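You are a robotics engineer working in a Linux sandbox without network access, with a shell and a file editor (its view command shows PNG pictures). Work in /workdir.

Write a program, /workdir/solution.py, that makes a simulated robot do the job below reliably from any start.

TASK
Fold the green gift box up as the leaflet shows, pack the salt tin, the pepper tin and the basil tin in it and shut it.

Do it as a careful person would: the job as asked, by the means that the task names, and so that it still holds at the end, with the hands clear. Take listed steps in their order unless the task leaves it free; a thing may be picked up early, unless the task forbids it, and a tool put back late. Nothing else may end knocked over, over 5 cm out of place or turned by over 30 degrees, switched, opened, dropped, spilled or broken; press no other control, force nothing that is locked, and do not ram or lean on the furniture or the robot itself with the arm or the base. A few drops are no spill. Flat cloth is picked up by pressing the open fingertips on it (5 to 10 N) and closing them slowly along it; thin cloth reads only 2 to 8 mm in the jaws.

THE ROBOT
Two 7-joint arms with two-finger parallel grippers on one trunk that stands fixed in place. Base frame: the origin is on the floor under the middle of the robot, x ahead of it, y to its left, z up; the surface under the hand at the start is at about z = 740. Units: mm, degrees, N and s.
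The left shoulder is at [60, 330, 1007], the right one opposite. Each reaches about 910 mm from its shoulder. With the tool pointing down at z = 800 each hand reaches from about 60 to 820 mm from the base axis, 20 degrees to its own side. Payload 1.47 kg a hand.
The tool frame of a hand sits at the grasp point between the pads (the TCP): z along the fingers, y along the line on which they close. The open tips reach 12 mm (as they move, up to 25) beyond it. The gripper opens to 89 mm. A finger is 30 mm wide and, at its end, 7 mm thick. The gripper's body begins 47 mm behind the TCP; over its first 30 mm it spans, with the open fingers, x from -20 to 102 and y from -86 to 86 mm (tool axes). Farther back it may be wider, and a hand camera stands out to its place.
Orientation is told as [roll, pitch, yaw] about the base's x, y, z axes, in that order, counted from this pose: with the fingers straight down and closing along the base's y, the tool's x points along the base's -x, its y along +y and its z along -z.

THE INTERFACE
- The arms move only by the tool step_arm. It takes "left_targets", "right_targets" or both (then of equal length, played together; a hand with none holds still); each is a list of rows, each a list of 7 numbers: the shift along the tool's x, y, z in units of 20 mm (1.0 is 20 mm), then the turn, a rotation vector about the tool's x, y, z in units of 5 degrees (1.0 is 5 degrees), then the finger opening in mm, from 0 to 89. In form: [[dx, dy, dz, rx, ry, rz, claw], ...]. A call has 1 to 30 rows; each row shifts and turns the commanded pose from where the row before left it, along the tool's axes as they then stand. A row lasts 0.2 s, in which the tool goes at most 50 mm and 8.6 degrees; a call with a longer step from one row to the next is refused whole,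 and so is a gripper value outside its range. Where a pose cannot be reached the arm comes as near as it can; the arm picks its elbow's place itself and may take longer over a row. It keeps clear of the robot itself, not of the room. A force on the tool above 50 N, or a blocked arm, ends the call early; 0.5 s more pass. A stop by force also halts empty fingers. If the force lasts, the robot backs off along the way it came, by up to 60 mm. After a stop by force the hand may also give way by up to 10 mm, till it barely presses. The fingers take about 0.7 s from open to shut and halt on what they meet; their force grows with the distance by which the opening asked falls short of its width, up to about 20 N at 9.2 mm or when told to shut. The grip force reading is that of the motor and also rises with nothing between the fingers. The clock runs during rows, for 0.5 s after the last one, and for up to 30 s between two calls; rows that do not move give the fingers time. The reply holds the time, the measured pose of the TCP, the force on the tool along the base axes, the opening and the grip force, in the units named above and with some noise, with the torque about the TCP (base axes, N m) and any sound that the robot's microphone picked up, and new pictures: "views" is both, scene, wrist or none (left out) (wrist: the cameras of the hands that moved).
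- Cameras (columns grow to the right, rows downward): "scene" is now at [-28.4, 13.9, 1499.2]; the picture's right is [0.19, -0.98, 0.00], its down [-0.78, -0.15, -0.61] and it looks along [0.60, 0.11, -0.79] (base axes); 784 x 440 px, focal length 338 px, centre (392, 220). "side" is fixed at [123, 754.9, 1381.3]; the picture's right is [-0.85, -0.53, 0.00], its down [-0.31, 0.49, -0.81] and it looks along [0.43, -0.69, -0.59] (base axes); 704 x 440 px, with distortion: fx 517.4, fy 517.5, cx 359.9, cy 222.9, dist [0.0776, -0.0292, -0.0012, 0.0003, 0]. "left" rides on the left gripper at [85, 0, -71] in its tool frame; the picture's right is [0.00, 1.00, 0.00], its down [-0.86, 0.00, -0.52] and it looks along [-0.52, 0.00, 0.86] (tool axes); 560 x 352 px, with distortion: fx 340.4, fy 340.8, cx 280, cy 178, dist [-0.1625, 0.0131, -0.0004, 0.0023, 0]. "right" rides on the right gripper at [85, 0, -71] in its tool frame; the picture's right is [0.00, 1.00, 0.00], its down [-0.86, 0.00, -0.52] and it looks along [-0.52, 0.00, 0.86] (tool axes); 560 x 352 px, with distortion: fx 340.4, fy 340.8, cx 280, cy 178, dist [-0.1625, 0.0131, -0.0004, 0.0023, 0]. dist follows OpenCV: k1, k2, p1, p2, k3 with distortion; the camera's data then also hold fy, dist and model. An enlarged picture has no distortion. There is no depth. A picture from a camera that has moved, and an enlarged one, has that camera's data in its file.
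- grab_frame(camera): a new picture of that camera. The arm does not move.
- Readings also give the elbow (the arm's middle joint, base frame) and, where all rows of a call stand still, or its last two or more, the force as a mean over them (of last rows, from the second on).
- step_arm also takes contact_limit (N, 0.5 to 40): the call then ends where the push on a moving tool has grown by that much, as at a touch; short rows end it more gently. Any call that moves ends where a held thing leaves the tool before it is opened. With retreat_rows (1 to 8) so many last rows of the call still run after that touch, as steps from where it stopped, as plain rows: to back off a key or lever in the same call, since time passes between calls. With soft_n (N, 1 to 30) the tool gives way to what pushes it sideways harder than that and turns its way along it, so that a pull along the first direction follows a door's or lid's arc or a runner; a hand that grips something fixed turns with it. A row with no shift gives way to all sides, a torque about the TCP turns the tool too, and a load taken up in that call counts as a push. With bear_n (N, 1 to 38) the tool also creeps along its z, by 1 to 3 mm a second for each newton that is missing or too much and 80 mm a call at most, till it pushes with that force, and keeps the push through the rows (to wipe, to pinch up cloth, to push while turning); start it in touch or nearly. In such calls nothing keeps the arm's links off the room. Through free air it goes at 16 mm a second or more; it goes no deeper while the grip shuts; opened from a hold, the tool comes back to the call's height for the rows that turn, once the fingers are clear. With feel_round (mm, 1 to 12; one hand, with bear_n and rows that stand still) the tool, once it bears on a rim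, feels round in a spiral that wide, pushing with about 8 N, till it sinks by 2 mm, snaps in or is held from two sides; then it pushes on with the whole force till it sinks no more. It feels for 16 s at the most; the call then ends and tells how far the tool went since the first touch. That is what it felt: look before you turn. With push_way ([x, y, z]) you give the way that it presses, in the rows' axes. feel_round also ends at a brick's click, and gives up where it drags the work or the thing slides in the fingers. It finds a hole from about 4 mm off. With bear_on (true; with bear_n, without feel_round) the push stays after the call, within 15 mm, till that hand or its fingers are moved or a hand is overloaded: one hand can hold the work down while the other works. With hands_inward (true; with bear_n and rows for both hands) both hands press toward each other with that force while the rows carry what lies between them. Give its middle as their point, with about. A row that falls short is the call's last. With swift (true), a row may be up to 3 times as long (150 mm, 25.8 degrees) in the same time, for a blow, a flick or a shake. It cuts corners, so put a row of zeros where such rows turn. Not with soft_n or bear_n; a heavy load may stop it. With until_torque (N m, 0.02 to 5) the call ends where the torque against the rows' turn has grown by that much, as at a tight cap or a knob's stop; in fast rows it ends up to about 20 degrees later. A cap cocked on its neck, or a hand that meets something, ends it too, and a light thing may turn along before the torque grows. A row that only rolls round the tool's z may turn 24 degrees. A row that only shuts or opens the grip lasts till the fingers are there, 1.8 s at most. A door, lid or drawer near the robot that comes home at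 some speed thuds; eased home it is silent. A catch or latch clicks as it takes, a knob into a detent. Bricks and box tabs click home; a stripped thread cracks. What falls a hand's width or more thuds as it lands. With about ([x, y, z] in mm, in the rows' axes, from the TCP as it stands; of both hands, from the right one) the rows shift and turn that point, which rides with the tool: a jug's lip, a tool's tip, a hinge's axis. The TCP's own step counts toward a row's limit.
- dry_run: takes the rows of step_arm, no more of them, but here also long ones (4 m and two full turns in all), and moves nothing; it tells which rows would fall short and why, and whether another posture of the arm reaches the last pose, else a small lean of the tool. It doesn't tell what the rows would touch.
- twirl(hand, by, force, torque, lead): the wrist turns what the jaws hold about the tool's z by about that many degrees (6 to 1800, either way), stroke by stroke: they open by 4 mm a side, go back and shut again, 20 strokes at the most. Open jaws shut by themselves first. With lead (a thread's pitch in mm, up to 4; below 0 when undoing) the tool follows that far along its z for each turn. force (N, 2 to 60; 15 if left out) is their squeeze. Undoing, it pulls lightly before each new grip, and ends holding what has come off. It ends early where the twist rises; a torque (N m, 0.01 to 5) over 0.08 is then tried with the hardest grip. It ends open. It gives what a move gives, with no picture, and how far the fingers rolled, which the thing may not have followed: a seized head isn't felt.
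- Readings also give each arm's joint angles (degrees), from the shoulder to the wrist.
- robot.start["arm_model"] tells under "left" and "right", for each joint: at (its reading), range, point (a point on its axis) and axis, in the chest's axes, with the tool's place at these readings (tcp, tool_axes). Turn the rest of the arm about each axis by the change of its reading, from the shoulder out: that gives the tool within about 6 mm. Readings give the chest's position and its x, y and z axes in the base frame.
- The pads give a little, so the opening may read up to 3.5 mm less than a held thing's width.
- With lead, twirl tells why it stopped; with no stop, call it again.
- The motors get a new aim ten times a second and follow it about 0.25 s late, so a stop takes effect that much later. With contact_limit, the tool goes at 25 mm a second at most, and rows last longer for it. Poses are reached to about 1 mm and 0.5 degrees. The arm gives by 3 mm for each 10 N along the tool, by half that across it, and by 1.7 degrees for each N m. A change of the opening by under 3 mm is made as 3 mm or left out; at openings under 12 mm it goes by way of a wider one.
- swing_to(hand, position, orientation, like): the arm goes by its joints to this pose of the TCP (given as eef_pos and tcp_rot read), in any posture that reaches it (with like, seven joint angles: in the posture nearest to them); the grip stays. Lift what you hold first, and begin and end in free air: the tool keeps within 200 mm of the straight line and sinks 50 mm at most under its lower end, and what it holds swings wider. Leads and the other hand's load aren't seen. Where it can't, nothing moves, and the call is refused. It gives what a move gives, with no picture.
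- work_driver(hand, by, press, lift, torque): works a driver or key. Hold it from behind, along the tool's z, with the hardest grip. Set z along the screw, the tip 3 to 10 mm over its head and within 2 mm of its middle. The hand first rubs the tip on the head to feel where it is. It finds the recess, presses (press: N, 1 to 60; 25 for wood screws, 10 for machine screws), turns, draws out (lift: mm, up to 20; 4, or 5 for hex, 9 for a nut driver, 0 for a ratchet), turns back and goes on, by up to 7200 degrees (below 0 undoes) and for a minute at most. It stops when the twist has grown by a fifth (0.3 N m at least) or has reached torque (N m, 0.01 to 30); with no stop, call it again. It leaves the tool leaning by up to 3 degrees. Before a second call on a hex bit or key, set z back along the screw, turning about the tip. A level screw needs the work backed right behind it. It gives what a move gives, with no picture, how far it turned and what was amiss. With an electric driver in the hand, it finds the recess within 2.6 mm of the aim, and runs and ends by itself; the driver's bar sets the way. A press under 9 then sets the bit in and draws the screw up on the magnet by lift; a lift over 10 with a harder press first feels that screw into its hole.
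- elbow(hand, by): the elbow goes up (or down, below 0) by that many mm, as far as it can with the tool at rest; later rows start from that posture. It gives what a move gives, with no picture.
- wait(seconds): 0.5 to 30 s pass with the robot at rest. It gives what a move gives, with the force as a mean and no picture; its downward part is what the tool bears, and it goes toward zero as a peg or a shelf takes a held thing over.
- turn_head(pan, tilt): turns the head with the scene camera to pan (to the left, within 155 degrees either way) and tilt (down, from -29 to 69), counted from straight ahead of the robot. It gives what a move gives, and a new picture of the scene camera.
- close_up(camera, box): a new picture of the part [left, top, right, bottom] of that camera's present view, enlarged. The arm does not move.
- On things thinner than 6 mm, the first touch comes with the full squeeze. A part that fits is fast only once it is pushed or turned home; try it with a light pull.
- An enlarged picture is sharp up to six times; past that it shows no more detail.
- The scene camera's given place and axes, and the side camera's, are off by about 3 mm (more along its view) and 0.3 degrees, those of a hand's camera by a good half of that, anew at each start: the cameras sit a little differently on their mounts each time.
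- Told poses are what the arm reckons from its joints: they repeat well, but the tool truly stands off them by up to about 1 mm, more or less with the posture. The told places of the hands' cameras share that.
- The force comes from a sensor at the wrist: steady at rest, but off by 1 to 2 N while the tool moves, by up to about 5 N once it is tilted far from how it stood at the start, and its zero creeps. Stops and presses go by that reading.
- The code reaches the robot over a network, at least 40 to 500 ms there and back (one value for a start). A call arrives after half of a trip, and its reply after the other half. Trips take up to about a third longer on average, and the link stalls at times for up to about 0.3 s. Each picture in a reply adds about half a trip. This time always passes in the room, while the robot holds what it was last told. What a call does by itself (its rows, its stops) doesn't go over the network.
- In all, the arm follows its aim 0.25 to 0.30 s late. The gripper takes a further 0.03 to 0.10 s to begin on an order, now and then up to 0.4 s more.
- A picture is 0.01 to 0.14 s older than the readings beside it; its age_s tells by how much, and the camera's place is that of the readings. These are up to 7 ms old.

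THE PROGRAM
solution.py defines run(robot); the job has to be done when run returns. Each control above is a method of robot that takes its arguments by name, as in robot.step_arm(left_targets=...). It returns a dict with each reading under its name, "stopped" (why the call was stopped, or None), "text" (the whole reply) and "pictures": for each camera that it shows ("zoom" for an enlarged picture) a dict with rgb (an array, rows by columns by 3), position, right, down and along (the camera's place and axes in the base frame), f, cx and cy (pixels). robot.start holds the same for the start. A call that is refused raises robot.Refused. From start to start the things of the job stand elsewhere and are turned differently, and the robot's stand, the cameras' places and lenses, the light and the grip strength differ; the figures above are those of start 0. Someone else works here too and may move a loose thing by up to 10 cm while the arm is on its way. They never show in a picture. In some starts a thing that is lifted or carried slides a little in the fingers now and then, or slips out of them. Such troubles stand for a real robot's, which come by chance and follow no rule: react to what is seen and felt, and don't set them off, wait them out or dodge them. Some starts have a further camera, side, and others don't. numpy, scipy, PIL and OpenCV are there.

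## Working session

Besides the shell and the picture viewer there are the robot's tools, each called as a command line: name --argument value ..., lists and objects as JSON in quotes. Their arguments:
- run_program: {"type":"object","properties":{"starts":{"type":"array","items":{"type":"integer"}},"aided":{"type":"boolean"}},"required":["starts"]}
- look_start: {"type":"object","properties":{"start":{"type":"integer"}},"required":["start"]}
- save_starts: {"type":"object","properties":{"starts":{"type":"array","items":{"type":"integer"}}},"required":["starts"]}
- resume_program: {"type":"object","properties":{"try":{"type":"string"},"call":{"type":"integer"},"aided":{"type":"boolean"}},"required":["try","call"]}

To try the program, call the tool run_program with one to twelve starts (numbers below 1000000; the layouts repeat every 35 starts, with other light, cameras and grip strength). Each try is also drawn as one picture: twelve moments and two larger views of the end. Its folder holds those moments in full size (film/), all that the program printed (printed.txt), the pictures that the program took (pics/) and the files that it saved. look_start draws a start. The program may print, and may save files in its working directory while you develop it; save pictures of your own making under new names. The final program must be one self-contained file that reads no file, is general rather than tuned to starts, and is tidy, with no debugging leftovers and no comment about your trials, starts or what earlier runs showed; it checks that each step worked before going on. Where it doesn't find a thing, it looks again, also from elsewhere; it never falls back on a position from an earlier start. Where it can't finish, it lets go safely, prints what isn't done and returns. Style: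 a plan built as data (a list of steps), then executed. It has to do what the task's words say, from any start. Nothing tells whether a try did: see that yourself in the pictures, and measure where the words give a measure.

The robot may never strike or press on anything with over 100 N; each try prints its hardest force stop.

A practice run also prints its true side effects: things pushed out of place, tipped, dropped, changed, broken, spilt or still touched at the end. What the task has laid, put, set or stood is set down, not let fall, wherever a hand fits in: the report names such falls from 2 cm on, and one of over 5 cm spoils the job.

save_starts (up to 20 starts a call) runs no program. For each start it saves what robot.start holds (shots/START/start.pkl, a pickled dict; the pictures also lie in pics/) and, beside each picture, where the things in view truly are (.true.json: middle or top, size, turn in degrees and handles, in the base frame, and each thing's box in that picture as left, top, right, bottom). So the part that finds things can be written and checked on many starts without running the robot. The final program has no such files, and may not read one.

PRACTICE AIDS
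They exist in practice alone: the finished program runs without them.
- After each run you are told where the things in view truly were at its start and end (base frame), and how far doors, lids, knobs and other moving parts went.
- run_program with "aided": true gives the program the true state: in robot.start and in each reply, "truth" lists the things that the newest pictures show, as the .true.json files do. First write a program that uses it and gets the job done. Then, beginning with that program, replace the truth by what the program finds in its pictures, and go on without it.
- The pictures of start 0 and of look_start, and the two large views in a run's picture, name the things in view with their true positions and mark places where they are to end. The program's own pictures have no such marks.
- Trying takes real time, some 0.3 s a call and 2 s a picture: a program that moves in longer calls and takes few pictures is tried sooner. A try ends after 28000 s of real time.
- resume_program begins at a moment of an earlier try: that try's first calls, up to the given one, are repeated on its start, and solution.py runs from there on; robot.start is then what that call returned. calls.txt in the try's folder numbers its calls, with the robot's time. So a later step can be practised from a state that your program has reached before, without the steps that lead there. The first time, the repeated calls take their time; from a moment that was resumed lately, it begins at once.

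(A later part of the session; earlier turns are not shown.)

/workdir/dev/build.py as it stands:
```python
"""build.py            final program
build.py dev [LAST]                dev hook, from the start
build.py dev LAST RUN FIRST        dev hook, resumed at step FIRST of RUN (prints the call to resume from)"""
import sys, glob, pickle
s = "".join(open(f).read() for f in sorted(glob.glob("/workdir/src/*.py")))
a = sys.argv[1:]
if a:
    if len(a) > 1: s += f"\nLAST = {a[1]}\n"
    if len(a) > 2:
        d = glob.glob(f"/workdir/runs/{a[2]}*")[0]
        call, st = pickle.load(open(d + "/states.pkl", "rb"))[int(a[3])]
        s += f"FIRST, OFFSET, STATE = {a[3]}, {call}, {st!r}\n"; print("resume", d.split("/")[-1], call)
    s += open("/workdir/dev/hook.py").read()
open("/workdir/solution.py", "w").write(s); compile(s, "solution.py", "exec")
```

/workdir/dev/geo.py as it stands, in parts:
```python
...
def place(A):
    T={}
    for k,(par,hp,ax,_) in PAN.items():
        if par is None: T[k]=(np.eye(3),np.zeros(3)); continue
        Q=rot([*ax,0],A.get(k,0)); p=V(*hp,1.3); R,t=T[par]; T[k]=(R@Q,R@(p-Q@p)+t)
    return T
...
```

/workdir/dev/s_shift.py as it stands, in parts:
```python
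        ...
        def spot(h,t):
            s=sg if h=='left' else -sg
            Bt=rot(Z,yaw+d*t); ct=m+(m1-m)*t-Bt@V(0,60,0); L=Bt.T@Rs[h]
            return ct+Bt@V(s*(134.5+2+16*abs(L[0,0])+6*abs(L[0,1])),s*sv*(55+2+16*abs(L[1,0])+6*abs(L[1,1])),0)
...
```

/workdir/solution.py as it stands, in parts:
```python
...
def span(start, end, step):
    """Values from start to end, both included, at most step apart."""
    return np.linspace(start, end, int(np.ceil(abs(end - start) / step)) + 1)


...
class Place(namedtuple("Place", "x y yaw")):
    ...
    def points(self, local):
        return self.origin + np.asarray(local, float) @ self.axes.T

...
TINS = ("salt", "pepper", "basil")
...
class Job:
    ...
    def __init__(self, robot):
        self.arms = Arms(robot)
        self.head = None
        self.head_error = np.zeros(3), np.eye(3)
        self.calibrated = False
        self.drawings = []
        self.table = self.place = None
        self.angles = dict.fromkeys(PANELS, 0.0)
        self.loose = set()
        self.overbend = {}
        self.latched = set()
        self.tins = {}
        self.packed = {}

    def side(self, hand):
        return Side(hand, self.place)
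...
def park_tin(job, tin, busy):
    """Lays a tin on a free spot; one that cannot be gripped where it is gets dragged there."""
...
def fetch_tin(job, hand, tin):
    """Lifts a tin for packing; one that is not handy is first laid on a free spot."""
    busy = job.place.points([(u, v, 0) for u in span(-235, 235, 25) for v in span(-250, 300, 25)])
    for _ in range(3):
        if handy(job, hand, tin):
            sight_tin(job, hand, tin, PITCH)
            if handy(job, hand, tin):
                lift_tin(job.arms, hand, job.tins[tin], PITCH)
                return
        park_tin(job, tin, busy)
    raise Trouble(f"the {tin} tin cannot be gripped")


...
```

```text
truly, parts that move: green gift box right front ear turns from 90 (shut) to 0 (open) degrees: -0 at the start, -52.1 to 145.4 on the way, 89.5 at the end; green gift box right outer wall turns from 90 (shut) to 0 (open) degrees: -0 at the start, -0 to 90.4 on the way, 89.6 at the end; green gift box right wall top turns from 90 (shut) to 0 (open) degrees: 0 at the start, 0 to 91.9 on the way, 90.9 at the end; green gift box front wall turns from 90 (shut) to 0 (open) degrees: 0 at the start, 0 to 153 on the way, 89.2 at the end; green gift box right inner wall turns from 90 (shut) to 0 (open) degrees: 0 at the start, 0 to 114.6 on the way, 88.5 at the end; green gift box right lid wing turns from 90 (shut) to 0 (open) degrees: 0 at the start, -2.8 to 151.2 on the way, 89.6 at the end; green gift box right back ear turns from 90 (shut) to 0 (open) degrees: 0 at the start, -1.6 to 153.6 on the way, 89.5 at the end; green gift box left front ear turns from 90 (shut) to 0 (open) degrees: -0 at the start, -52.1 to 148.8 on the way, 89.5 at the end
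The box is folded, packed and shut.

start 213: the program ran to its end; ended at 1248 s after 596 calls; force stops 0; side effects: none; picture: runs/107_start213/film.png
truly, at the start (base frame, mm): green gift box middle [604.0, 56.0, 741.0], turned 167.0 degrees; salt tin middle [568.0, 242.0, 749.0], turned 45.0 degrees; green gift box inside top [603.0, 52.0, 743.0], turned 167.0 degrees; pepper tin middle [529.0, -367.0, 749.0], turned -86.0 degrees; basil tin middle [745.0, -308.0, 749.0], turned 163.0 degrees; green gift box right inner wall middle [419.0, 97.0, 741.0], turned to 0.0 degrees (shut 90.0, open 0.0); green gift box right lid wing middle [469.0, -88.0, 741.0], turned to 0.0 degrees (shut 90.0, open 0.0); green gift box right wall top middle [453.0, 90.0, 741.0], turned to -0.0 degrees (shut 90.0, open 0.0); green gift box tuck flap middle [548.0, -188.0, 741.0], turned to -0.0 degrees (shut 90.0, open 0.0); green gift box right outer wall middle [487.0, 82.0, 741.0], turned to -0.0 degrees (shut 90.0, open 0.0); green gift box lid middle [566.0, -110.0, 741.0], turned to -0.0 degrees (shut 90.0, open 0.0); green gift box right front ear middle [516.0, 162.0, 741.0], turned to -0.0 degrees (shut 90.0, open 0.0); green gift box right back ear middle [479.0, -2.0, 741.0], turned to 0.0 degrees (shut 90.0, open 0.0); green gift box back wall middle [585.0, -28.0, 741.0], turned to -0.0 degrees (shut 90.0, open 0.0); green gift box left lid wing middle [664.0, -132.0, 741.0], turned to 0.0 degrees (shut 90.0, open 0.0); green gift box front wall middle [623.0, 139.0, 741.0], turned to 0.0 degrees (shut 90.0, open 0.0)
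truly, at the end (base frame, mm): green gift box middle [482.0, -26.0, 741.0], turned -92.0 degrees; salt tin middle [490.0, 17.0, 752.0], turned -3.0 degrees; green gift box inside top [486.0, -26.0, 743.0], turned -92.0 degrees; basil tin middle [485.0, -25.0, 752.0], turned 178.0 degrees; green gift box right wall top middle [478.0, -111.0, 805.0], turned to 90.3 degrees (shut 90.0, open 0.0); green gift box right outer wall middle [478.0, -115.0, 773.0], turned to 89.6 degrees (shut 90.0, open 0.0); green gift box right front ear middle [448.0, -110.0, 772.0], turned to 89.5 degrees (shut 90.0, open 0.0); green gift box right lid wing middle [480.0, -103.0, 779.0], turned to 89.9 degrees (shut 90.0, open 0.0); green gift box right inner wall middle [478.0, -107.0, 774.0], turned to 89.1 degrees (shut 90.0, open 0.0); green gift box right back ear middle [508.0, -112.0, 771.0], turned to 89.5 degrees (shut 90.0, open 0.0); green gift box left wall top middle [485.0, 59.0, 804.0], turned to 90.9 degrees (shut 90.0, open 0.0); green gift box left front ear middle [455.0, 60.0, 772.0], turned to 89.5 degrees (shut 90.0, open 0.0); green gift box left outer wall middle [485.0, 62.0, 773.0], turned to 89.6 degrees (shut 90.0, open 0.0); green gift box left lid wing middle [486.0, 51.0, 779.0], turned to 90.1 degrees (shut 90.0, open 0.0); green gift box left inner wall middle [485.0, 55.0, 773.0], turned to 88.5 degrees (shut 90.0, open 0.0); green gift box left back ear middle [515.0, 58.0, 771.0], turned to 89.5 degrees (shut 90.0, open 0.0)
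truly, parts that move: green gift box right inner wall turns from 90 (shut) to 0 (open) degrees: 0 at the start, -0.1 to 116.8 on the way, 89.1 at the end; green gift box right lid wing turns from 90 (shut) to 0 (open) degrees: 0 at the start, -1.8 to 151.5 on the way, 89.9 at the end; green gift box right wall top turns from 90 (shut) to 0 (open) degrees: -0 at the start, -0.1 to 91.4 on the way, 90.3 at the end; green gift box tuck flap turns from 90 (shut) to 0 (open) degrees: -0 at the start, -0.1 to 119.7 on the way, 88.2 at the end; green gift box right outer wall turns from 90 (shut) to 0 (open) degrees: -0 at the start, -0 to 90.4 on the way, 89.6 at the end; green gift box lid turns from 90 (shut) to 0 (open) degrees: -0 at the start, -36.8 to 91.4 on the way, 91.4 at the end; green gift box right front ear turns from 90 (shut) to 0 (open) degrees: -0 at the start, -29.2 to 147.4 on the way, 89.5 at the end; green gift box right back ear turns from 90 (shut) to 0 (open) degrees: 0 at the start, -1.4 to 153 on the way, 89.5 at the end
Trouble in 'pack the pepper tin': the right hand has no proper hold
The box is folded, packed and shut.

start 214: the program ran to its end; ended at 1163 s after 588 calls; force stops 0; side effects: none; picture: runs/107_start214/film.png
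truly, at the start (base frame, mm): green gift box middle [516.0, 43.0, 741.0], turned -33.0 degrees; salt tin middle [458.0, 357.0, 749.0], turned 99.0 degrees; green gift box inside top [518.0, 46.0, 743.0], turned -33.0 degrees; pepper tin middle [570.0, -216.0, 749.0], turned 127.0 degrees; basil tin middle [444.0, -220.0, 749.0], turned -122.0 degrees; green gift box front wall middle [469.0, -28.0, 741.0], turned to 0.0 degrees (shut 90.0, open 0.0); green gift box right front ear middle [561.0, -87.0, 741.0], turned to -0.0 degrees (shut 90.0, open 0.0); green gift box left back ear middle [471.0, 173.0, 741.0], turned to 0.0 degrees (shut 90.0, open 0.0); green gift box left wall top middle [386.0, 128.0, 741.0], turned to -0.0 degrees (shut 90.0, open 0.0); green gift box left inner wall middle [357.0, 146.0, 741.0], turned to 0.0 degrees (shut 90.0, open 0.0); green gift box left outer wall middle [415.0, 109.0, 741.0], turned to -0.0 degrees (shut 90.0, open 0.0); green gift box left lid wing middle [525.0, 240.0, 741.0], turned to 0.0 degrees (shut 90.0, open 0.0); green gift box left front ear middle [379.0, 32.0, 741.0], turned to -0.0 degrees (shut 90.0, open 0.0); green gift box back wall middle [563.0, 115.0, 741.0], turned to -0.0 degrees (shut 90.0, open 0.0); green gift box right outer wall middle [616.0, -23.0, 741.0], turned to -0.0 degrees (shut 90.0, open 0.0); green gift box lid middle [608.0, 185.0, 741.0], turned to -0.0 degrees (shut 90.0, open 0.0)
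truly, at the end (base frame, mm): green gift box middle [474.0, 48.0, 741.0], turned -91.0 degrees; salt tin middle [480.0, 89.0, 752.0], turned -3.0 degrees; green gift box inside top [478.0, 48.0, 743.0], turned -91.0 degrees; pepper tin middle [479.0, 4.0, 752.0], turned 180.0 degrees; basil tin middle [475.0, 48.0, 752.0], turned -2.0 degrees; green gift box left wall top middle [475.0, 133.0, 805.0], turned to 90.2 degrees (shut 90.0, open 0.0); green gift box left outer wall middle [475.0, 136.0, 773.0], turned to 89.6 degrees (shut 90.0, open 0.0); green gift box left front ear middle [445.0, 133.0, 772.0], turned to 89.5 degrees (shut 90.0, open 0.0); green gift box left lid wing middle [476.0, 125.0, 779.0], turned to 89.0 degrees (shut 90.0, open 0.0); green gift box left inner wall middle [475.0, 129.0, 774.0], turned to 89.2 degrees (shut 90.0, open 0.0); green gift box left back ear middle [505.0, 132.0, 771.0], turned to 89.5 degrees (shut 90.0, open 0.0); green gift box lid middle [474.0, 48.0, 802.0], turned to 91.2 degrees (shut 90.0, open 0.0); green gift box right wall top middle [472.0, -38.0, 805.0], turned to 90.1 degrees (shut 90.0, open 0.0); green gift box front wall middle [419.0, 49.0, 773.0], turned to 89.3 degrees (shut 90.0, open 0.0); green gift box tuck flap middle [422.0, 49.0, 772.0], turned to 88.4 degrees (shut 90.0, open 0.0); green gift box right outer wall middle [472.0, -41.0, 773.0], turned to 89.6 degrees (shut 90.0, open 0.0)
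truly, parts that move: green gift box front wall turns from 90 (shut) to 0 (open) degrees: 0 at the start, 0 to 148.7 on the way, 89.3 at the end; green gift box right front ear turns from 90 (shut) to 0 (open) degrees: -0 at the start, -35.2 to 148.3 on the way, 89.5 at the end; green gift box left back ear turns from 90 (shut) to 0 (open) degrees: 0 at the start, -0.8 to 149.7 on the way, 89.5 at the end; green gift box left wall top turns from 90 (shut) to 0 (open) degrees: -0 at the start, -0 to 91.9 on the way, 90.2 at the end; green gift box left inner wall turns from 90 (shut) to 0 (open) degrees: 0 at the start, 0 to 117.7 on the way, 89.2 at the end; green gift box left outer wall turns from 90 (shut) to 0 (open) degrees: -0 at the start, -0 to 90.4 on the way, 89.6 at the end; green gift box left lid wing turns from 90 (shut) to 0 (open) degrees: 0 at the start, 0 to 150.1 on the way, 89 at the end; green gift box left front ear turns from 90 (shut) to 0 (open) degrees: -0 at the start, -35.2 to 145 on the way, 89.5 at the end
The box is folded, packed and shut.

start 216: the program ran to its end; ended at 1080 s after 567 calls; force stops 0; side effects: none; picture: runs/107_start216/film.png
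truly, at the start (base frame, mm): green gift box middle [543.0, -40.0, 741.0], turned -63.0 degrees; salt tin middle [520.0, 290.0, 749.0], turned -26.0 degrees; green gift box inside top [547.0, -38.0, 743.0], turned -63.0 degrees; pepper tin middle [519.0, -369.0, 749.0], turned 157.0 degrees; basil tin middle [774.0, -265.0, 749.0], turned -160.0 degrees; green gift box right front ear middle [517.0, -175.0, 741.0], turned to -0.0 degrees (shut 90.0, open 0.0); green gift box left inner wall middle [459.0, 129.0, 741.0], turned to 0.0 degrees (shut 90.0, open 0.0); green gift box left front ear middle [419.0, 20.0, 741.0], turned to -0.0 degrees (shut 90.0, open 0.0); green gift box left wall top middle [474.0, 99.0, 741.0], turned to 0.0 degrees (shut 90.0, open 0.0); green gift box right inner wall middle [628.0, -209.0, 741.0], turned to 0.0 degrees (shut 90.0, open 0.0); green gift box left outer wall middle [490.0, 67.0, 741.0], turned to -0.0 degrees (shut 90.0, open 0.0); green gift box right wall top middle [613.0, -178.0, 741.0], turned to 0.0 degrees (shut 90.0, open 0.0); green gift box right outer wall middle [597.0, -147.0, 741.0], turned to -0.0 degrees (shut 90.0, open 0.0); green gift box left back ear middle [570.0, 95.0, 741.0], turned to 0.0 degrees (shut 90.0, open 0.0); green gift box front wall middle [467.0, -78.0, 741.0], turned to 0.0 degrees (shut 90.0, open 0.0); green gift box right back ear middle [667.0, -99.0, 741.0], turned to 0.0 degrees (shut 90.0, open 0.0)
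truly, at the end (base frame, mm): green gift box middle [474.0, -25.0, 741.0], turned -89.0 degrees; salt tin middle [479.0, 17.0, 752.0], turned 0.0 degrees; pepper tin middle [481.0, -69.0, 752.0], turned -178.0 degrees; basil tin middle [478.0, -25.0, 752.0], turned -179.0 degrees; green gift box right wall top middle [475.0, -110.0, 805.0], turned to 89.7 degrees (shut 90.0, open 0.0); green gift box right outer wall middle [475.0, -113.0, 773.0], turned to 89.6 degrees (shut 90.0, open 0.0); green gift box right lid wing middle [476.0, -102.0, 779.0], turned to 89.1 degrees (shut 90.0, open 0.0); green gift box right inner wall middle [475.0, -106.0, 774.0], turned to 89.6 degrees (shut 90.0, open 0.0); green gift box right back ear middle [504.0, -110.0, 771.0], turned to 89.5 degrees (shut 90.0, open 0.0); green gift box left wall top middle [473.0, 60.0, 805.0], turned to 89.7 degrees (shut 90.0, open 0.0); green gift box left outer wall middle [473.0, 64.0, 773.0], turned to 89.6 degrees (shut 90.0, open 0.0); green gift box left front ear middle [442.0, 60.0, 772.0], turned to 89.5 degrees (shut 90.0, open 0.0); green gift box left lid wing middle [474.0, 52.0, 779.0], turned to 89.1 degrees (shut 90.0, open 0.0); green gift box left inner wall middle [473.0, 56.0, 774.0], turned to 89.6 degrees (shut 90.0, open 0.0); green gift box left back ear middle [502.0, 60.0, 771.0], turned to 89.5 degrees (shut 90.0, open 0.0); green gift box lid middle [474.0, -25.0, 802.0], turned to 91.5 degrees (shut 90.0, open 0.0)
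truly, parts that move: green gift box right front ear turns from 90 (shut) to 0 (open) degrees: -0 at the start, -27.9 to 143.6 on the way, 89.5 at the end; green gift box left inner wall turns from 90 (shut) to 0 (open) degrees: 0 at the start, 0 to 112 on the way, 89.6 at the end; green gift box left front ear turns from 90 (shut) to 0 (open) degrees: -0 at the start, -27.9 to 146 on the way, 89.5 at the end; green gift box left wall top turns from 90 (shut) to 0 (open) degrees: 0 at the start, 0 to 92.2 on the way, 89.7 at the end; green gift box right inner wall turns from 90 (shut) to 0 (open) degrees: 0 at the start, 0 to 116.1 on the way, 89.6 at the end; green gift box left outer wall turns from 90 (shut) to 0 (open) degrees: -0 at the start, -0 to 90.4 on the way, 89.6 at the end; green gift box right wall top turns from 90 (shut) to 0 (open) degrees: 0 at the start, 0 to 91 on the way, 89.7 at the end; green gift box right outer wall turns from 90 (shut) to 0 (open) degrees: -0 at the start, -0 to 90.4 on the way, 89.6 at the end
The box is folded, packed and shut.

start 218: the program ran to its end; ended at 1252 s after 614 calls; force stops 0; side effects: none; picture: runs/107_start218/film.png
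truly, at the start (base frame, mm): green gift box middle [535.0, -75.0, 741.0], turned -46.0 degrees; salt tin middle [524.0, 284.0, 749.0], turned 92.0 degrees; green gift box inside top [538.0, -73.0, 743.0], turned -46.0 degrees; pepper tin middle [538.0, -284.0, 749.0], turned 19.0 degrees; basil tin middle [726.0, -303.0, 749.0], turned 56.0 degrees; green gift box left inner wall middle [404.0, 62.0, 741.0], turned to 0.0 degrees (shut 90.0, open 0.0); green gift box left wall top middle [428.0, 37.0, 741.0], turned to 0.0 degrees (shut 90.0, open 0.0); green gift box left back ear middle [521.0, 61.0, 741.0], turned to 0.0 degrees (shut 90.0, open 0.0); green gift box left outer wall middle [452.0, 12.0, 741.0], turned to -0.0 degrees (shut 90.0, open 0.0); green gift box left lid wing middle [589.0, 114.0, 741.0], turned to 0.0 degrees (shut 90.0, open 0.0); green gift box left front ear middle [399.0, -55.0, 741.0], turned to -0.0 degrees (shut 90.0, open 0.0); green gift box right front ear middle [549.0, -212.0, 741.0], turned to -0.0 degrees (shut 90.0, open 0.0); green gift box back wall middle [597.0, -16.0, 741.0], turned to -0.0 degrees (shut 90.0, open 0.0); green gift box lid middle [658.0, 42.0, 741.0], turned to -0.0 degrees (shut 90.0, open 0.0); green gift box front wall middle [473.0, -134.0, 741.0], turned to 0.0 degrees (shut 90.0, open 0.0); green gift box right wall top middle [642.0, -187.0, 741.0], turned to 0.0 degrees (shut 90.0, open 0.0)
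truly, at the end (base frame, mm): green gift box middle [478.0, -1.0, 741.0], turned -90.0 degrees; salt tin middle [484.0, 44.0, 752.0], turned -1.0 degrees; green gift box inside top [482.0, -1.0, 743.0], turned -90.0 degrees; pepper tin middle [485.0, -43.0, 752.0], turned 0.0 degrees; basil tin middle [479.0, 0.0, 752.0], turned 180.0 degrees; green gift box right wall top middle [478.0, -86.0, 805.0], turned to 90.3 degrees (shut 90.0, open 0.0); green gift box left wall top middle [478.0, 84.0, 805.0], turned to 88.5 degrees (shut 90.0, open 0.0); green gift box right outer wall middle [478.0, -90.0, 773.0], turned to 89.6 degrees (shut 90.0, open 0.0); green gift box left outer wall middle [478.0, 87.0, 773.0], turned to 89.6 degrees (shut 90.0, open 0.0); green gift box right front ear middle [447.0, -86.0, 772.0], turned to 89.5 degrees (shut 90.0, open 0.0); green gift box left front ear middle [448.0, 84.0, 772.0], turned to 89.5 degrees (shut 90.0, open 0.0); green gift box right lid wing middle [479.0, -79.0, 779.0], turned to 89.0 degrees (shut 90.0, open 0.0); green gift box right inner wall middle [478.0, -83.0, 774.0], turned to 89.1 degrees (shut 90.0, open 0.0); green gift box left lid wing middle [479.0, 76.0, 779.0], turned to 89.1 degrees (shut 90.0, open 0.0); green gift box left inner wall middle [478.0, 80.0, 774.0], turned to 90.8 degrees (shut 90.0, open 0.0); green gift box right back ear middle [507.0, -86.0, 771.0], turned to 89.5 degrees (shut 90.0, open 0.0)
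truly, parts that move: green gift box left inner wall turns from 90 (shut) to 0 (open) degrees: 0 at the start, 0 to 111 on the way, 90.8 at the end; green gift box left wall top turns from 90 (shut) to 0 (open) degrees: 0 at the start, 0 to 92 on the way, 88.5 at the end; green gift box left back ear turns from 90 (shut) to 0 (open) degrees: 0 at the start, -1.4 to 150.7 on the way, 89.5 at the end; green gift box left outer wall turns from 90 (shut) to 0 (open) degrees: -0 at the start, -0 to 90.4 on the way, 89.6 at the end; green gift box left lid wing turns from 90 (shut) to 0 (open) degrees: 0 at the start, 0 to 149.6 on the way, 89.1 at the end; green gift box left front ear turns from 90 (shut) to 0 (open) degrees: -0 at the start, -33.8 to 144.7 on the way, 89.5 at the end; green gift box right front ear turns from 90 (shut) to 0 (open) degrees: -0 at the start, -33.8 to 146.6 on the way, 89.5 at the end; green gift box back wall turns from 90 (shut) to 0 (open) degrees: -0 at the start, -0.1 to 135.4 on the way, 91.2 at the end
Trouble in 'pack the basil tin': a pose is out of reach
The box is folded, packed and shut.

start 219: the program ran to its end; ended at 1107 s after 551 calls; force stops 0; side effects: none; picture: runs/107_start219/film.png
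truly, at the start (base frame, mm): green gift box middle [534.0, -63.0, 741.0], turned -93.0 degrees; salt tin middle [572.0, 237.0, 749.0], turned 156.0 degrees; green gift box inside top [538.0, -63.0, 743.0], turned -93.0 degrees; pepper tin middle [464.0, -324.0, 749.0], turned 143.0 degrees; basil tin middle [544.0, -438.0, 749.0], turned 162.0 degrees; green gift box left front ear middle [455.0, 50.0, 741.0], turned to -0.0 degrees (shut 90.0, open 0.0); green gift box left wall top middle [541.0, 92.0, 741.0], turned to 0.0 degrees (shut 90.0, open 0.0); green gift box left outer wall middle [539.0, 57.0, 741.0], turned to -0.0 degrees (shut 90.0, open 0.0); green gift box left inner wall middle [543.0, 126.0, 741.0], turned to 0.0 degrees (shut 90.0, open 0.0); green gift box front wall middle [449.0, -58.0, 741.0], turned to 0.0 degrees (shut 90.0, open 0.0); green gift box left back ear middle [623.0, 42.0, 741.0], turned to 0.0 degrees (shut 90.0, open 0.0); green gift box back wall middle [619.0, -67.0, 741.0], turned to -0.0 degrees (shut 90.0, open 0.0); green gift box right front ear middle [444.0, -167.0, 741.0], turned to -0.0 degrees (shut 90.0, open 0.0); green gift box right inner wall middle [525.0, -251.0, 741.0], turned to 0.0 degrees (shut 90.0, open 0.0); green gift box right wall top middle [526.0, -217.0, 741.0], turned to 0.0 degrees (shut 90.0, open 0.0); green gift box left lid wing middle [708.0, 29.0, 741.0], turned to 0.0 degrees (shut 90.0, open 0.0)
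truly, at the end (base frame, mm): green gift box middle [475.0, -46.0, 741.0], turned -93.0 degrees; salt tin middle [480.0, -5.0, 752.0], turned 177.0 degrees; green gift box inside top [479.0, -46.0, 743.0], turned -93.0 degrees; pepper tin middle [476.0, -89.0, 752.0], turned 178.0 degrees; basil tin middle [477.0, -47.0, 752.0], turned 178.0 degrees; green gift box right wall top middle [471.0, -131.0, 805.0], turned to 89.7 degrees (shut 90.0, open 0.0); green gift box right outer wall middle [471.0, -134.0, 773.0], turned to 89.6 degrees (shut 90.0, open 0.0); green gift box right front ear middle [440.0, -129.0, 772.0], turned to 89.5 degrees (shut 90.0, open 0.0); green gift box right lid wing middle [472.0, -122.0, 779.0], turned to 91.7 degrees (shut 90.0, open 0.0); green gift box right inner wall middle [471.0, -127.0, 774.0], turned to 89.6 degrees (shut 90.0, open 0.0); green gift box right back ear middle [500.0, -132.0, 771.0], turned to 89.5 degrees (shut 90.0, open 0.0); green gift box lid middle [475.0, -46.0, 802.0], turned to 91.1 degrees (shut 90.0, open 0.0); green gift box left wall top middle [479.0, 39.0, 805.0], turned to 90.2 degrees (shut 90.0, open 0.0); green gift box tuck flap middle [424.0, -43.0, 772.0], turned to 88.5 degrees (shut 90.0, open 0.0); green gift box front wall middle [421.0, -43.0, 773.0], turned to 89.3 degrees (shut 90.0, open 0.0); green gift box left outer wall middle [479.0, 43.0, 773.0], turned to 89.6 degrees (shut 90.0, open 0.0)
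truly, parts that move: green gift box left front ear turns from 90 (shut) to 0 (open) degrees: -0 at the start, -27.9 to 144.8 on the way, 89.5 at the end; green gift box left wall top turns from 90 (shut) to 0 (open) degrees: 0 at the start, 0 to 93.6 on the way, 90.2 at the end; green gift box left outer wall turns from 90 (shut) to 0 (open) degrees: -0 at the start, -0 to 90.4 on the way, 89.6 at the end; green gift box left inner wall turns from 90 (shut) to 0 (open) degrees: 0 at the start, 0 to 111.7 on the way, 89.1 at the end; green gift box front wall turns from 90 (shut) to 0 (open) degrees: 0 at the start, 0 to 147 on the way, 89.3 at the end; green gift box left back ear turns from 90 (shut) to 0 (open) degrees: 0 at the start, -1.4 to 149.2 on the way, 89.5 at the end; green gift box back wall turns from 90 (shut) to 0 (open) degrees: -0 at the start, -0.1 to 135.9 on the way, 91.1 at the end; green gift box right front ear turns from 90 (shut) to 0 (open) degrees: -0 at the start, -27.9 to 149.7 on the way, 89.5 at the end
The box is folded, packed and shut.

start 221: the program ran to its end; ended at 1231 s after 574 calls; force stops 0; side effects: none; picture: runs/107_start221/film.png
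truly, at the start (base frame, mm): green gift box middle [468.0, 97.0, 741.0], turned -53.0 degrees; salt tin middle [381.0, 329.0, 749.0], turned -8.0 degrees; green gift box inside top [471.0, 99.0, 743.0], turned -53.0 degrees; pepper tin middle [424.0, -156.0, 749.0], turned 138.0 degrees; basil tin middle [456.0, -289.0, 749.0], turned 93.0 degrees; green gift box left back ear middle [469.0, 234.0, 741.0], turned to 0.0 degrees (shut 90.0, open 0.0); green gift box left lid wing middle [543.0, 279.0, 741.0], turned to 0.0 degrees (shut 90.0, open 0.0); green gift box left outer wall middle [395.0, 192.0, 741.0], turned to -0.0 degrees (shut 90.0, open 0.0); green gift box left wall top middle [374.0, 220.0, 741.0], turned to 0.0 degrees (shut 90.0, open 0.0); green gift box left inner wall middle [354.0, 248.0, 741.0], turned to 0.0 degrees (shut 90.0, open 0.0); green gift box right front ear middle [466.0, -41.0, 741.0], turned to -0.0 degrees (shut 90.0, open 0.0); green gift box back wall middle [536.0, 148.0, 741.0], turned to -0.0 degrees (shut 90.0, open 0.0); green gift box lid middle [603.0, 198.0, 741.0], turned to -0.0 degrees (shut 90.0, open 0.0); green gift box right wall top middle [561.0, -27.0, 741.0], turned to 0.0 degrees (shut 90.0, open 0.0); green gift box right inner wall middle [581.0, -55.0, 741.0], turned to 0.0 degrees (shut 90.0, open 0.0); green gift box tuck flap middle [667.0, 247.0, 741.0], turned to -0.0 degrees (shut 90.0, open 0.0)
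truly, at the end (base frame, mm): green gift box middle [477.0, 26.0, 741.0], turned -92.0 degrees; salt tin middle [486.0, 63.0, 752.0], turned -4.0 degrees; pepper tin middle [485.0, -20.0, 752.0], turned 178.0 degrees; basil tin middle [486.0, 21.0, 752.0], turned 177.0 degrees; green gift box left wall top middle [479.0, 111.0, 804.0], turned to 93.6 degrees (shut 90.0, open 0.0); green gift box left outer wall middle [479.0, 114.0, 773.0], turned to 89.6 degrees (shut 90.0, open 0.0); green gift box left front ear middle [449.0, 112.0, 772.0], turned to 89.5 degrees (shut 90.0, open 0.0); green gift box left lid wing middle [480.0, 103.0, 779.0], turned to 89.0 degrees (shut 90.0, open 0.0); green gift box left inner wall middle [479.0, 107.0, 773.0], turned to 85.7 degrees (shut 90.0, open 0.0); green gift box left back ear middle [509.0, 110.0, 771.0], turned to 89.5 degrees (shut 90.0, open 0.0); green gift box right wall top middle [474.0, -60.0, 805.0], turned to 89.1 degrees (shut 90.0, open 0.0); green gift box right outer wall middle [474.0, -63.0, 773.0], turned to 89.6 degrees (shut 90.0, open 0.0); green gift box right inner wall middle [474.0, -56.0, 774.0], turned to 90.3 degrees (shut 90.0, open 0.0); green gift box right lid wing middle [476.0, -51.0, 779.0], turned to 91.0 degrees (shut 90.0, open 0.0); green gift box lid middle [477.0, 26.0, 802.0], turned to 91.5 degrees (shut 90.0, open 0.0); green gift box front wall middle [422.0, 27.0, 773.0], turned to 89.3 degrees (shut 90.0, open 0.0)
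truly, parts that move: green gift box left back ear turns from 90 (shut) to 0 (open) degrees: 0 at the start, -1 to 150.2 on the way, 89.5 at the end; green gift box left lid wing turns from 90 (shut) to 0 (open) degrees: 0 at the start, 0 to 149.9 on the way, 89 at the end; green gift box left outer wall turns from 90 (shut) to 0 (open) degrees: -0 at the start, -0 to 90.4 on the way, 89.6 at the end; green gift box left wall top turns from 90 (shut) to 0 (open) degrees: 0 at the start, 0 to 94.8 on the way, 93.6 at the end; green gift box left inner wall turns from 90 (shut) to 0 (open) degrees: 0 at the start, 0 to 110.8 on the way, 85.7 at the end; green gift box right front ear turns from 90 (shut) to 0 (open) degrees: -0 at the start, -47.7 to 143.9 on the way, 89.5 at the end; green gift box back wall turns from 90 (shut) to 0 (open) degrees: -0 at the start, -0.1 to 135 on the way, 91.1 at the end; green gift box lid turns from 90 (shut) to 0 (open) degrees: -0 at the start, -21.8 to 91.5 on the way, 91.5 at the end
The box is folded, packed and shut.

start 222: the program ran to its end; ended at 1155 s after 589 calls; force stops 0; side effects: none; picture: runs/107_start222/film.png
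truly, at the start (base frame, mm): green gift box middle [561.0, 48.0, 741.0], turned -37.0 degrees; salt tin middle [457.0, 231.0, 749.0], turned -25.0 degrees; green gift box inside top [563.0, 52.0, 743.0], turned -37.0 degrees; pepper tin middle [722.0, -286.0, 749.0], turned 45.0 degrees; basil tin middle [455.0, -413.0, 749.0], turned -82.0 degrees; green gift box left outer wall middle [465.0, 120.0, 741.0], turned to -0.0 degrees (shut 90.0, open 0.0); green gift box left wall top middle [437.0, 141.0, 741.0], turned to 0.0 degrees (shut 90.0, open 0.0); green gift box left back ear middle [524.0, 181.0, 741.0], turned to 0.0 degrees (shut 90.0, open 0.0); green gift box left inner wall middle [409.0, 161.0, 741.0], turned to 0.0 degrees (shut 90.0, open 0.0); green gift box left front ear middle [424.0, 46.0, 741.0], turned to -0.0 degrees (shut 90.0, open 0.0); green gift box back wall middle [612.0, 117.0, 741.0], turned to -0.0 degrees (shut 90.0, open 0.0); green gift box front wall middle [510.0, -20.0, 741.0], turned to 0.0 degrees (shut 90.0, open 0.0); green gift box left lid wing middle [582.0, 244.0, 741.0], turned to 0.0 degrees (shut 90.0, open 0.0); green gift box lid middle [662.0, 185.0, 741.0], turned to -0.0 degrees (shut 90.0, open 0.0); green gift box right front ear middle [598.0, -84.0, 741.0], turned to -0.0 degrees (shut 90.0, open 0.0); green gift box right outer wall middle [657.0, -23.0, 741.0], turned to -0.0 degrees (shut 90.0, open 0.0)
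truly, at the end (base frame, mm): green gift box middle [482.0, -31.0, 741.0], turned -90.0 degrees; salt tin middle [488.0, 13.0, 752.0], turned -1.0 degrees; green gift box inside top [486.0, -31.0, 743.0], turned -90.0 degrees; pepper tin middle [489.0, -73.0, 752.0], turned -179.0 degrees; basil tin middle [488.0, -30.0, 752.0], turned 0.0 degrees; green gift box right wall top middle [482.0, -116.0, 805.0], turned to 89.7 degrees (shut 90.0, open 0.0); green gift box right outer wall middle [482.0, -119.0, 773.0], turned to 89.6 degrees (shut 90.0, open 0.0); green gift box right front ear middle [451.0, -116.0, 772.0], turned to 89.5 degrees (shut 90.0, open 0.0); green gift box right lid wing middle [483.0, -108.0, 780.0], turned to 89.0 degrees (shut 90.0, open 0.0); green gift box right inner wall middle [482.0, -112.0, 774.0], turned to 89.6 degrees (shut 90.0, open 0.0); green gift box right back ear middle [512.0, -116.0, 771.0], turned to 89.5 degrees (shut 90.0, open 0.0); green gift box left wall top middle [481.0, 55.0, 804.0], turned to 91.9 degrees (shut 90.0, open 0.0); green gift box left outer wall middle [481.0, 58.0, 773.0], turned to 89.6 degrees (shut 90.0, open 0.0); green gift box left front ear middle [451.0, 54.0, 772.0], turned to 89.5 degrees (shut 90.0, open 0.0); green gift box lid middle [482.0, -31.0, 803.0], turned to 90.7 degrees (shut 90.0, open 0.0); green gift box left lid wing middle [482.0, 47.0, 780.0], turned to 89.0 degrees (shut 90.0, open 0.0)
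truly, parts that move: green gift box left outer wall turns from 90 (shut) to 0 (open) degrees: -0 at the start, -0.1 to 90.4 on the way, 89.6 at the end; green gift box left wall top turns from 90 (shut) to 0 (open) degrees: 0 at the start, 0 to 93 on the way, 91.9 at the end; green gift box left back ear turns from 90 (shut) to 0 (open) degrees: 0 at the start, -1.4 to 150.6 on the way, 89.5 at the end; green gift box left inner wall turns from 90 (shut) to 0 (open) degrees: 0 at the start, 0 to 115.6 on the way, 87.5 at the end; green gift box left front ear turns from 90 (shut) to 0 (open) degrees: -0 at the start, -41.4 to 146.1 on the way, 89.5 at the end; green gift box back wall turns from 90 (shut) to 0 (open) degrees: -0 at the start, -0 to 135.5 on the way, 91.1 at the end; green gift box front wall turns from 90 (shut) to 0 (open) degrees: 0 at the start, 0 to 150.2 on the way, 89.2 at the end; green gift box left lid wing turns from 90 (shut) to 0 (open) degrees: 0 at the start, 0 to 150.1 on the way, 89 at the end
The box is folded, packed and shut.

start 224: the program ran to its end; ended at 1140 s after 583 calls; force stops 0; side effects: none; picture: runs/107_start224/film.png
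truly, at the start (base frame, mm): green gift box middle [569.0, 35.0, 741.0], turned -99.0 degrees; salt tin middle [443.0, 321.0, 749.0], turned 96.0 degrees; green gift box inside top [573.0, 34.0, 743.0], turned -99.0 degrees; pepper tin middle [631.0, -245.0, 749.0], turned 132.0 degrees; basil tin middle [789.0, -235.0, 749.0], turned -109.0 degrees; green gift box left front ear middle [504.0, 156.0, 741.0], turned to -0.0 degrees (shut 90.0, open 0.0); green gift box left wall top middle [594.0, 188.0, 741.0], turned to 0.0 degrees (shut 90.0, open 0.0); green gift box left inner wall middle [600.0, 222.0, 741.0], turned to 0.0 degrees (shut 90.0, open 0.0); green gift box left outer wall middle [589.0, 153.0, 741.0], turned to -0.0 degrees (shut 90.0, open 0.0); green gift box front wall middle [485.0, 49.0, 741.0], turned to 0.0 degrees (shut 90.0, open 0.0); green gift box right inner wall middle [539.0, -152.0, 741.0], turned to 0.0 degrees (shut 90.0, open 0.0); green gift box right wall top middle [545.0, -118.0, 741.0], turned to 0.0 degrees (shut 90.0, open 0.0); green gift box right front ear middle [469.0, -59.0, 741.0], turned to -0.0 degrees (shut 90.0, open 0.0); green gift box left back ear middle [670.0, 129.0, 741.0], turned to 0.0 degrees (shut 90.0, open 0.0); green gift box right outer wall middle [550.0, -83.0, 741.0], turned to -0.0 degrees (shut 90.0, open 0.0); green gift box back wall middle [654.0, 21.0, 741.0], turned to -0.0 degrees (shut 90.0, open 0.0)
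truly, at the end (base frame, mm): green gift box middle [481.0, 50.0, 741.0], turned -92.0 degrees; salt tin middle [489.0, 91.0, 752.0], turned -2.0 degrees; green gift box inside top [485.0, 50.0, 743.0], turned -92.0 degrees; pepper tin middle [488.0, 8.0, 752.0], turned 179.0 degrees; basil tin middle [485.0, 49.0, 752.0], turned -1.0 degrees; green gift box left wall top middle [484.0, 135.0, 805.0], turned to 89.2 degrees (shut 90.0, open 0.0); green gift box left front ear middle [453.0, 136.0, 772.0], turned to 89.5 degrees (shut 90.0, open 0.0); green gift box left outer wall middle [484.0, 139.0, 773.0], turned to 89.6 degrees (shut 90.0, open 0.0); green gift box left lid wing middle [485.0, 128.0, 779.0], turned to 89.1 degrees (shut 90.0, open 0.0); green gift box left inner wall middle [484.0, 132.0, 774.0], turned to 90.2 degrees (shut 90.0, open 0.0); green gift box left back ear middle [513.0, 134.0, 771.0], turned to 89.5 degrees (shut 90.0, open 0.0); green gift box lid middle [482.0, 50.0, 802.0], turned to 91.4 degrees (shut 90.0, open 0.0); green gift box right wall top middle [479.0, -35.0, 805.0], turned to 89.9 degrees (shut 90.0, open 0.0); green gift box front wall middle [427.0, 52.0, 773.0], turned to 89.2 degrees (shut 90.0, open 0.0); green gift box tuck flap middle [430.0, 52.0, 772.0], turned to 88.2 degrees (shut 90.0, open 0.0); green gift box right outer wall middle [479.0, -38.0, 773.0], turned to 89.6 degrees (shut 90.0, open 0.0)
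truly, parts that move: green gift box left front ear turns from 90 (shut) to 0 (open) degrees: -0 at the start, -28.3 to 145.4 on the way, 89.5 at the end; green gift box left wall top turns from 90 (shut) to 0 (open) degrees: 0 at the start, 0 to 91.6 on the way, 89.2 at the end; green gift box left inner wall turns from 90 (shut) to 0 (open) degrees: 0 at the start, 0 to 115.3 on the way, 90.2 at the end; green gift box left outer wall turns from 90 (shut) to 0 (open) degrees: -0 at the start, -0 to 90.4 on the way, 89.6 at the end; green gift box front wall turns from 90 (shut) to 0 (open) degrees: 0 at the start, 0 to 147.2 on the way, 89.2 at the end; green gift box right inner wall turns from 90 (shut) to 0 (open) degrees: 0 at the start, 0 to 120 on the way, 89.5 at the end; green gift box right wall top turns from 90 (shut) to 0 (open) degrees: 0 at the start, 0 to 91.3 on the way, 89.9 at the end; green gift box right front ear turns from 90 (shut) to 0 (open) degrees: -0 at the start, -28.3 to 147.2 on the way, 89.5 at the end
The box is folded, packed and shut.

start 225: the program ran to its end; ended at 1206 s after 612 calls; force stops 0; side effects: none; picture: runs/107_start225/film.png
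truly, at the start (base frame, mm): green gift box middle [545.0, 0.0, 741.0], turned 145.0 degrees; salt tin middle [592.0, 256.0, 749.0], turned -141.0 degrees; green gift box inside top [543.0, -4.0, 743.0], turned 145.0 degrees; pepper tin middle [495.0, -321.0, 749.0], turned 110.0 degrees; basil tin middle [671.0, -231.0, 749.0], turned 122.0 degrees; green gift box left lid wing middle [530.0, -197.0, 741.0], turned to 0.0 degrees (shut 90.0, open 0.0); green gift box right front ear middle [504.0, 131.0, 741.0], turned to -0.0 degrees (shut 90.0, open 0.0); green gift box tuck flap middle [402.0, -205.0, 741.0], turned to -0.0 degrees (shut 90.0, open 0.0); green gift box front wall middle [594.0, 69.0, 741.0], turned to 0.0 degrees (shut 90.0, open 0.0); green gift box lid middle [448.0, -140.0, 741.0], turned to -0.0 degrees (shut 90.0, open 0.0); green gift box left back ear middle [586.0, -132.0, 741.0], turned to 0.0 degrees (shut 90.0, open 0.0); green gift box right outer wall middle [446.0, 68.0, 741.0], turned to -0.0 degrees (shut 90.0, open 0.0); green gift box right wall top middle [418.0, 88.0, 741.0], turned to -0.0 degrees (shut 90.0, open 0.0); green gift box left front ear middle [682.0, 6.0, 741.0], turned to -0.0 degrees (shut 90.0, open 0.0); green gift box back wall middle [496.0, -71.0, 741.0], turned to -0.0 degrees (shut 90.0, open 0.0); green gift box right inner wall middle [390.0, 108.0, 741.0], turned to -0.0 degrees (shut 90.0, open 0.0)
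truly, at the end (base frame, mm): green gift box middle [481.0, -29.0, 741.0], turned -89.0 degrees; salt tin middle [485.0, 16.0, 752.0], turned 180.0 degrees; green gift box inside top [485.0, -29.0, 743.0], turned -89.0 degrees; pepper tin middle [486.0, -68.0, 752.0], turned -179.0 degrees; basil tin middle [481.0, -27.0, 752.0], turned -180.0 degrees; green gift box right wall top middle [481.0, -114.0, 804.0], turned to 90.5 degrees (shut 90.0, open 0.0); green gift box right outer wall middle [481.0, -117.0, 773.0], turned to 89.6 degrees (shut 90.0, open 0.0); green gift box right front ear middle [451.0, -114.0, 772.0], turned to 89.5 degrees (shut 90.0, open 0.0); green gift box right lid wing middle [482.0, -106.0, 779.0], turned to 89.0 degrees (shut 90.0, open 0.0); green gift box right inner wall middle [481.0, -110.0, 773.0], turned to 88.8 degrees (shut 90.0, open 0.0); green gift box right back ear middle [511.0, -114.0, 771.0], turned to 89.5 degrees (shut 90.0, open 0.0); green gift box left wall top middle [480.0, 56.0, 805.0], turned to 90.3 degrees (shut 90.0, open 0.0); green gift box left outer wall middle [480.0, 60.0, 773.0], turned to 89.6 degrees (shut 90.0, open 0.0); green gift box left front ear middle [449.0, 56.0, 772.0], turned to 89.5 degrees (shut 90.0, open 0.0); green gift box left lid wing middle [481.0, 48.0, 779.0], turned to 89.6 degrees (shut 90.0, open 0.0); green gift box left inner wall middle [480.0, 52.0, 774.0], turned to 89.1 degrees (shut 90.0, open 0.0)
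truly, parts that move: green gift box left lid wing turns from 90 (shut) to 0 (open) degrees: 0 at the start, 0 to 151.3 on the way, 89.6 at the end; green gift box right front ear turns from 90 (shut) to 0 (open) degrees: -0 at the start, -29.1 to 147.9 on the way, 89.5 at the end; green gift box tuck flap turns from 90 (shut) to 0 (open) degrees: -0 at the start, -0.3 to 119.8 on the way, 88.2 at the end; green gift box front wall turns from 90 (shut) to 0 (open) degrees: 0 at the start, 0 to 147.4 on the way, 89.3 at the end; green gift box lid turns from 90 (shut) to 0 (open) degrees: -0 at the start, -36.8 to 91.4 on the way, 91.4 at the end; green gift box left back ear turns from 90 (shut) to 0 (open) degrees: 0 at the start, -0.5 to 151 on the way, 89.5 at the end; green gift box right outer wall turns from 90 (shut) to 0 (open) degrees: -0 at the start, -0 to 90.4 on the way, 89.6 at the end; green gift box right wall top turns from 90 (shut) to 0 (open) degrees: -0 at the start, -0 to 91.9 on the way, 90.5 at the end
The box is folded, packed and shut.
```

```bash
cd /workdir && cat > /tmp/v/ends.py <<'EOF'
import sys,glob,re
from PIL import Image, ImageDraw
ds=sorted(glob.glob(f'/workdir/runs/{sys.argv[1]}_start*'))
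W=Image.new('RGB',(4*470,((len(ds)+3)//4)*200))
for i,d in enumerate(ds):
    num=lambda f:int(re.search(r'/(\d+)_\w+\.png',f)[1])
    z=max(glob.glob(d+'/pics/*_zoom.png'),key=num); r=max(glob.glob(d+'/pics/*_right.png'),key=num)
    a=Image.open(r).convert('RGB').crop((180,40,440,320)).resize((186,200)); b=Image.open(z).convert('RGB'); w,h=b.size
    b=b.crop((w*.2,h*.15,w*.8,h*.95)).resize((280,200))
    ImageDraw.Draw(a).text((3,2),d.split('start')[-1],fill=(255,255,0))
    W.paste(a,((i%4)*470,(i//4)*200)); W.paste(b,((i%4)*470+186,(i//4)*200))
W.save('/tmp/v/ends.png')
EOF
python3 /tmp/v/ends.py 107; python3 - <<'EOF'
L=[l.split() for l in open('/workdir/runs/107_start218/calls.txt')]
t=[(int(l[0]),float(l[1]),l[3]) for l in L]
print(' '.join(f"{t[i][0]}:{'' if t[i][2]=='step_arm' else t[i][2]+' '}{t[i][1]-t[i-1][1]:.1f}" for i in range(440,545)))
EOF
ls runs/107_start218/pics/*.png | sort -V | xargs -n1 basename | tail -28| tr '\n' ' '
```

```text
441:1.5 442:1.4 443:3.7 444:1.7 445:2.2 446:swing_to 0.9 447:close_up 0.2 448:3.1 449:wait 1.2 450:grab_frame 0.2 451:1.0 452:2.3 453:swing_to 1.0 454:3.5 455:1.0 456:1.3 457:5.2 458:2.3 459:1.1 460:2.3 461:1.1 462:1.3 463:1.6 464:2.4 465:swing_to 0.9 466:close_up 0.2 467:3.0 468:wait 1.2 469:grab_frame 0.2 470:1.0 471:2.3 472:swing_to 1.0 473:close_up 1.1 474:close_up 0.3 475:dry_run 1.4 476:2.8 477:1.7 478:0.9 479:0.9 480:1.0 481:0.9 482:1.0 483:1.7 484:1.2 485:1.0 486:1.1 487:1.0 488:0.9 489:1.1 490:3.1 491:swing_to 2.6 492:close_up 0.2 493:3.1 494:wait 1.2 495:grab_frame 0.2 496:1.1 497:2.5 498:swing_to 1.0 499:close_up 1.1 500:close_up 0.3 501:dry_run 1.2 502:3.1 503:1.1 504:wait 1.2 505:grab_frame 0.2 506:2.3 507:1.9 508:1.8 509:wait 1.1 510:1.4 511:3.9 512:0.9 513:2.7 514:1.8 515:1.3 516:1.3 517:dry_run 0.2 518:1.1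 519:1.3 520:1.1 521:wait 1.2 522:grab_frame 0.2 523:dry_run 1.2 524:1.9 525:2.7 526:1.8 527:wait 1.2 528:1.3 529:3.1 530:4.1 531:3.7 532:1.0 533:1.9 534:1.6 535:1.3 536:3.9 537:1.9 538:2.1 539:swing_to 1.0 540:close_up 0.2 541:3.2 542:wait 1.2 543:grab_frame 0.1 544:1.0 545:3.2
451_right.png 468_zoom.png 471_right.png 475_zoom.png 476_zoom.png 477_zoom.png 482_right.png 501_zoom.png 504_right.png 520_zoom.png 523_right.png 527_zoom.png 528_zoom.png 547_zoom.png 550_right.png 554_zoom.png 555_zoom.png 560_right.png 578_right.png 596_zoom.png 599_right.png 603_zoom.png 607_right.png 623_zoom.png 626_right.png 643_zoom.png 646_right.png 673_zoom.png 
```

View /tmp/v/ends.png

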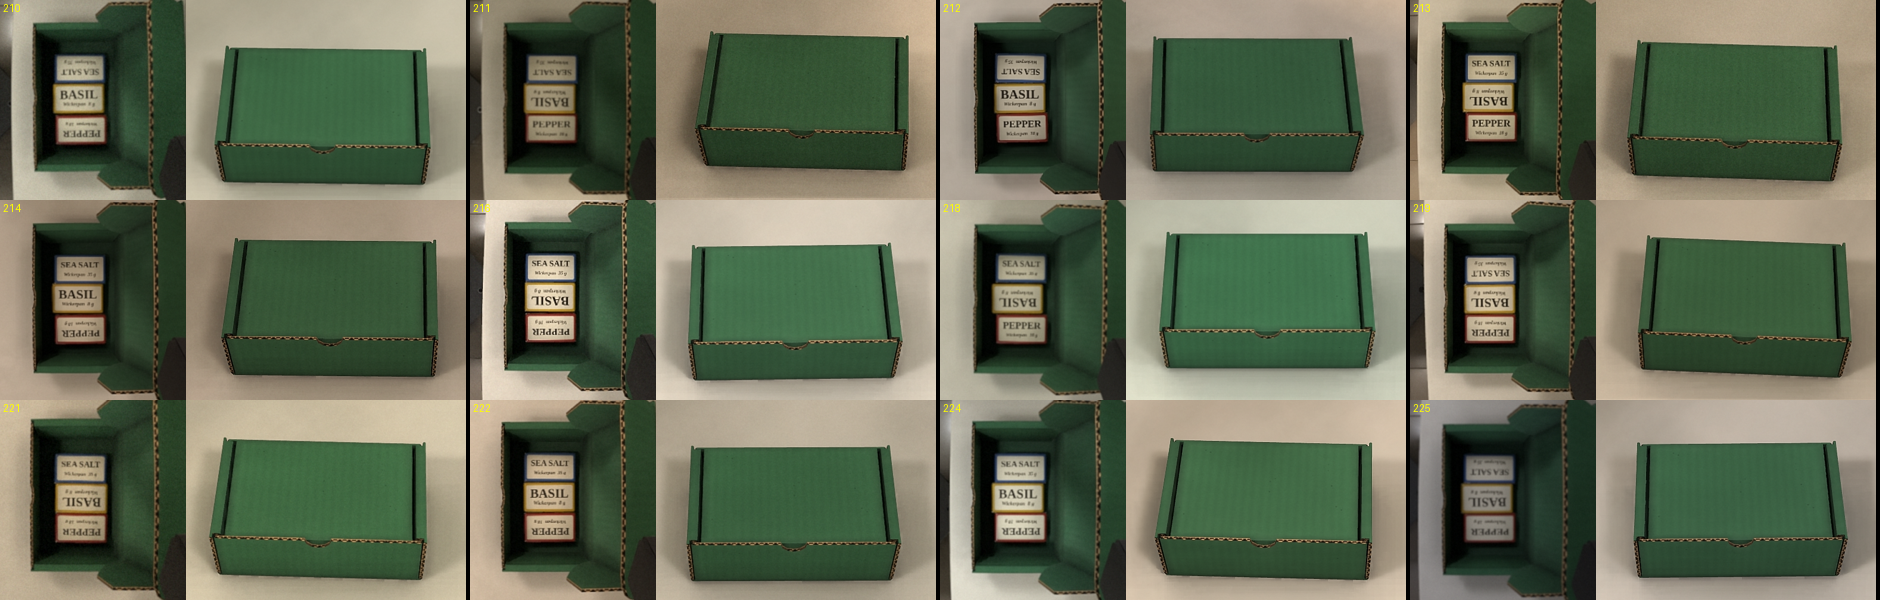

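```bash
cd /workdir && cp solution.py /tmp/solution_107.py && python3 - <<'EOF'
import glob
def sub(old,new):
    hits=[p for p in glob.glob('src/*.py') if old in open(p).read()]
    assert len(hits)==1,(old,hits)
    s=open(hits[0]).read(); assert s.count(old)==1
    open(hits[0],'w').write(s.replace(old,new))
sub('''        self.tins = {}
        self.packed = {}
''','''        self.tins = {}
        self.fetches = dict.fromkeys(TINS, 0)
        self.packed = {}
''')
sub('''    """Lifts a tin for packing; one that is not handy is first laid on a free spot."""
    busy = job.place.points([(u, v, 0) for u in span(-235, 235, 25) for v in span(-250, 300, 25)])
''','''    """Lifts a tin for packing; one that is not handy, or was twice fetched in vain, is first laid on a free spot."""
    busy = job.place.points([(u, v, 0) for u in span(-235, 235, 25) for v in span(-250, 300, 25)])
    job.fetches[tin] += 1
    if job.fetches[tin] > 2:
        park_tin(job, tin, busy)
''')
EOF
python3 dev/build.py && diff /tmp/solution_107.py solution.py; awk 'length>120' solution.py
```

```text
728a729
>         self.fetches = dict.fromkeys(TINS, 0)
1464c1465
<     """Lifts a tin for packing; one that is not handy is first laid on a free spot."""
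---
>     """Lifts a tin for packing; one that is not handy, or was twice fetched in vain, is first laid on a free spot."""
1465a1467,1469
>     job.fetches[tin] += 1
>     if job.fetches[tin] > 2:
>         park_tin(job, tin, busy)
```

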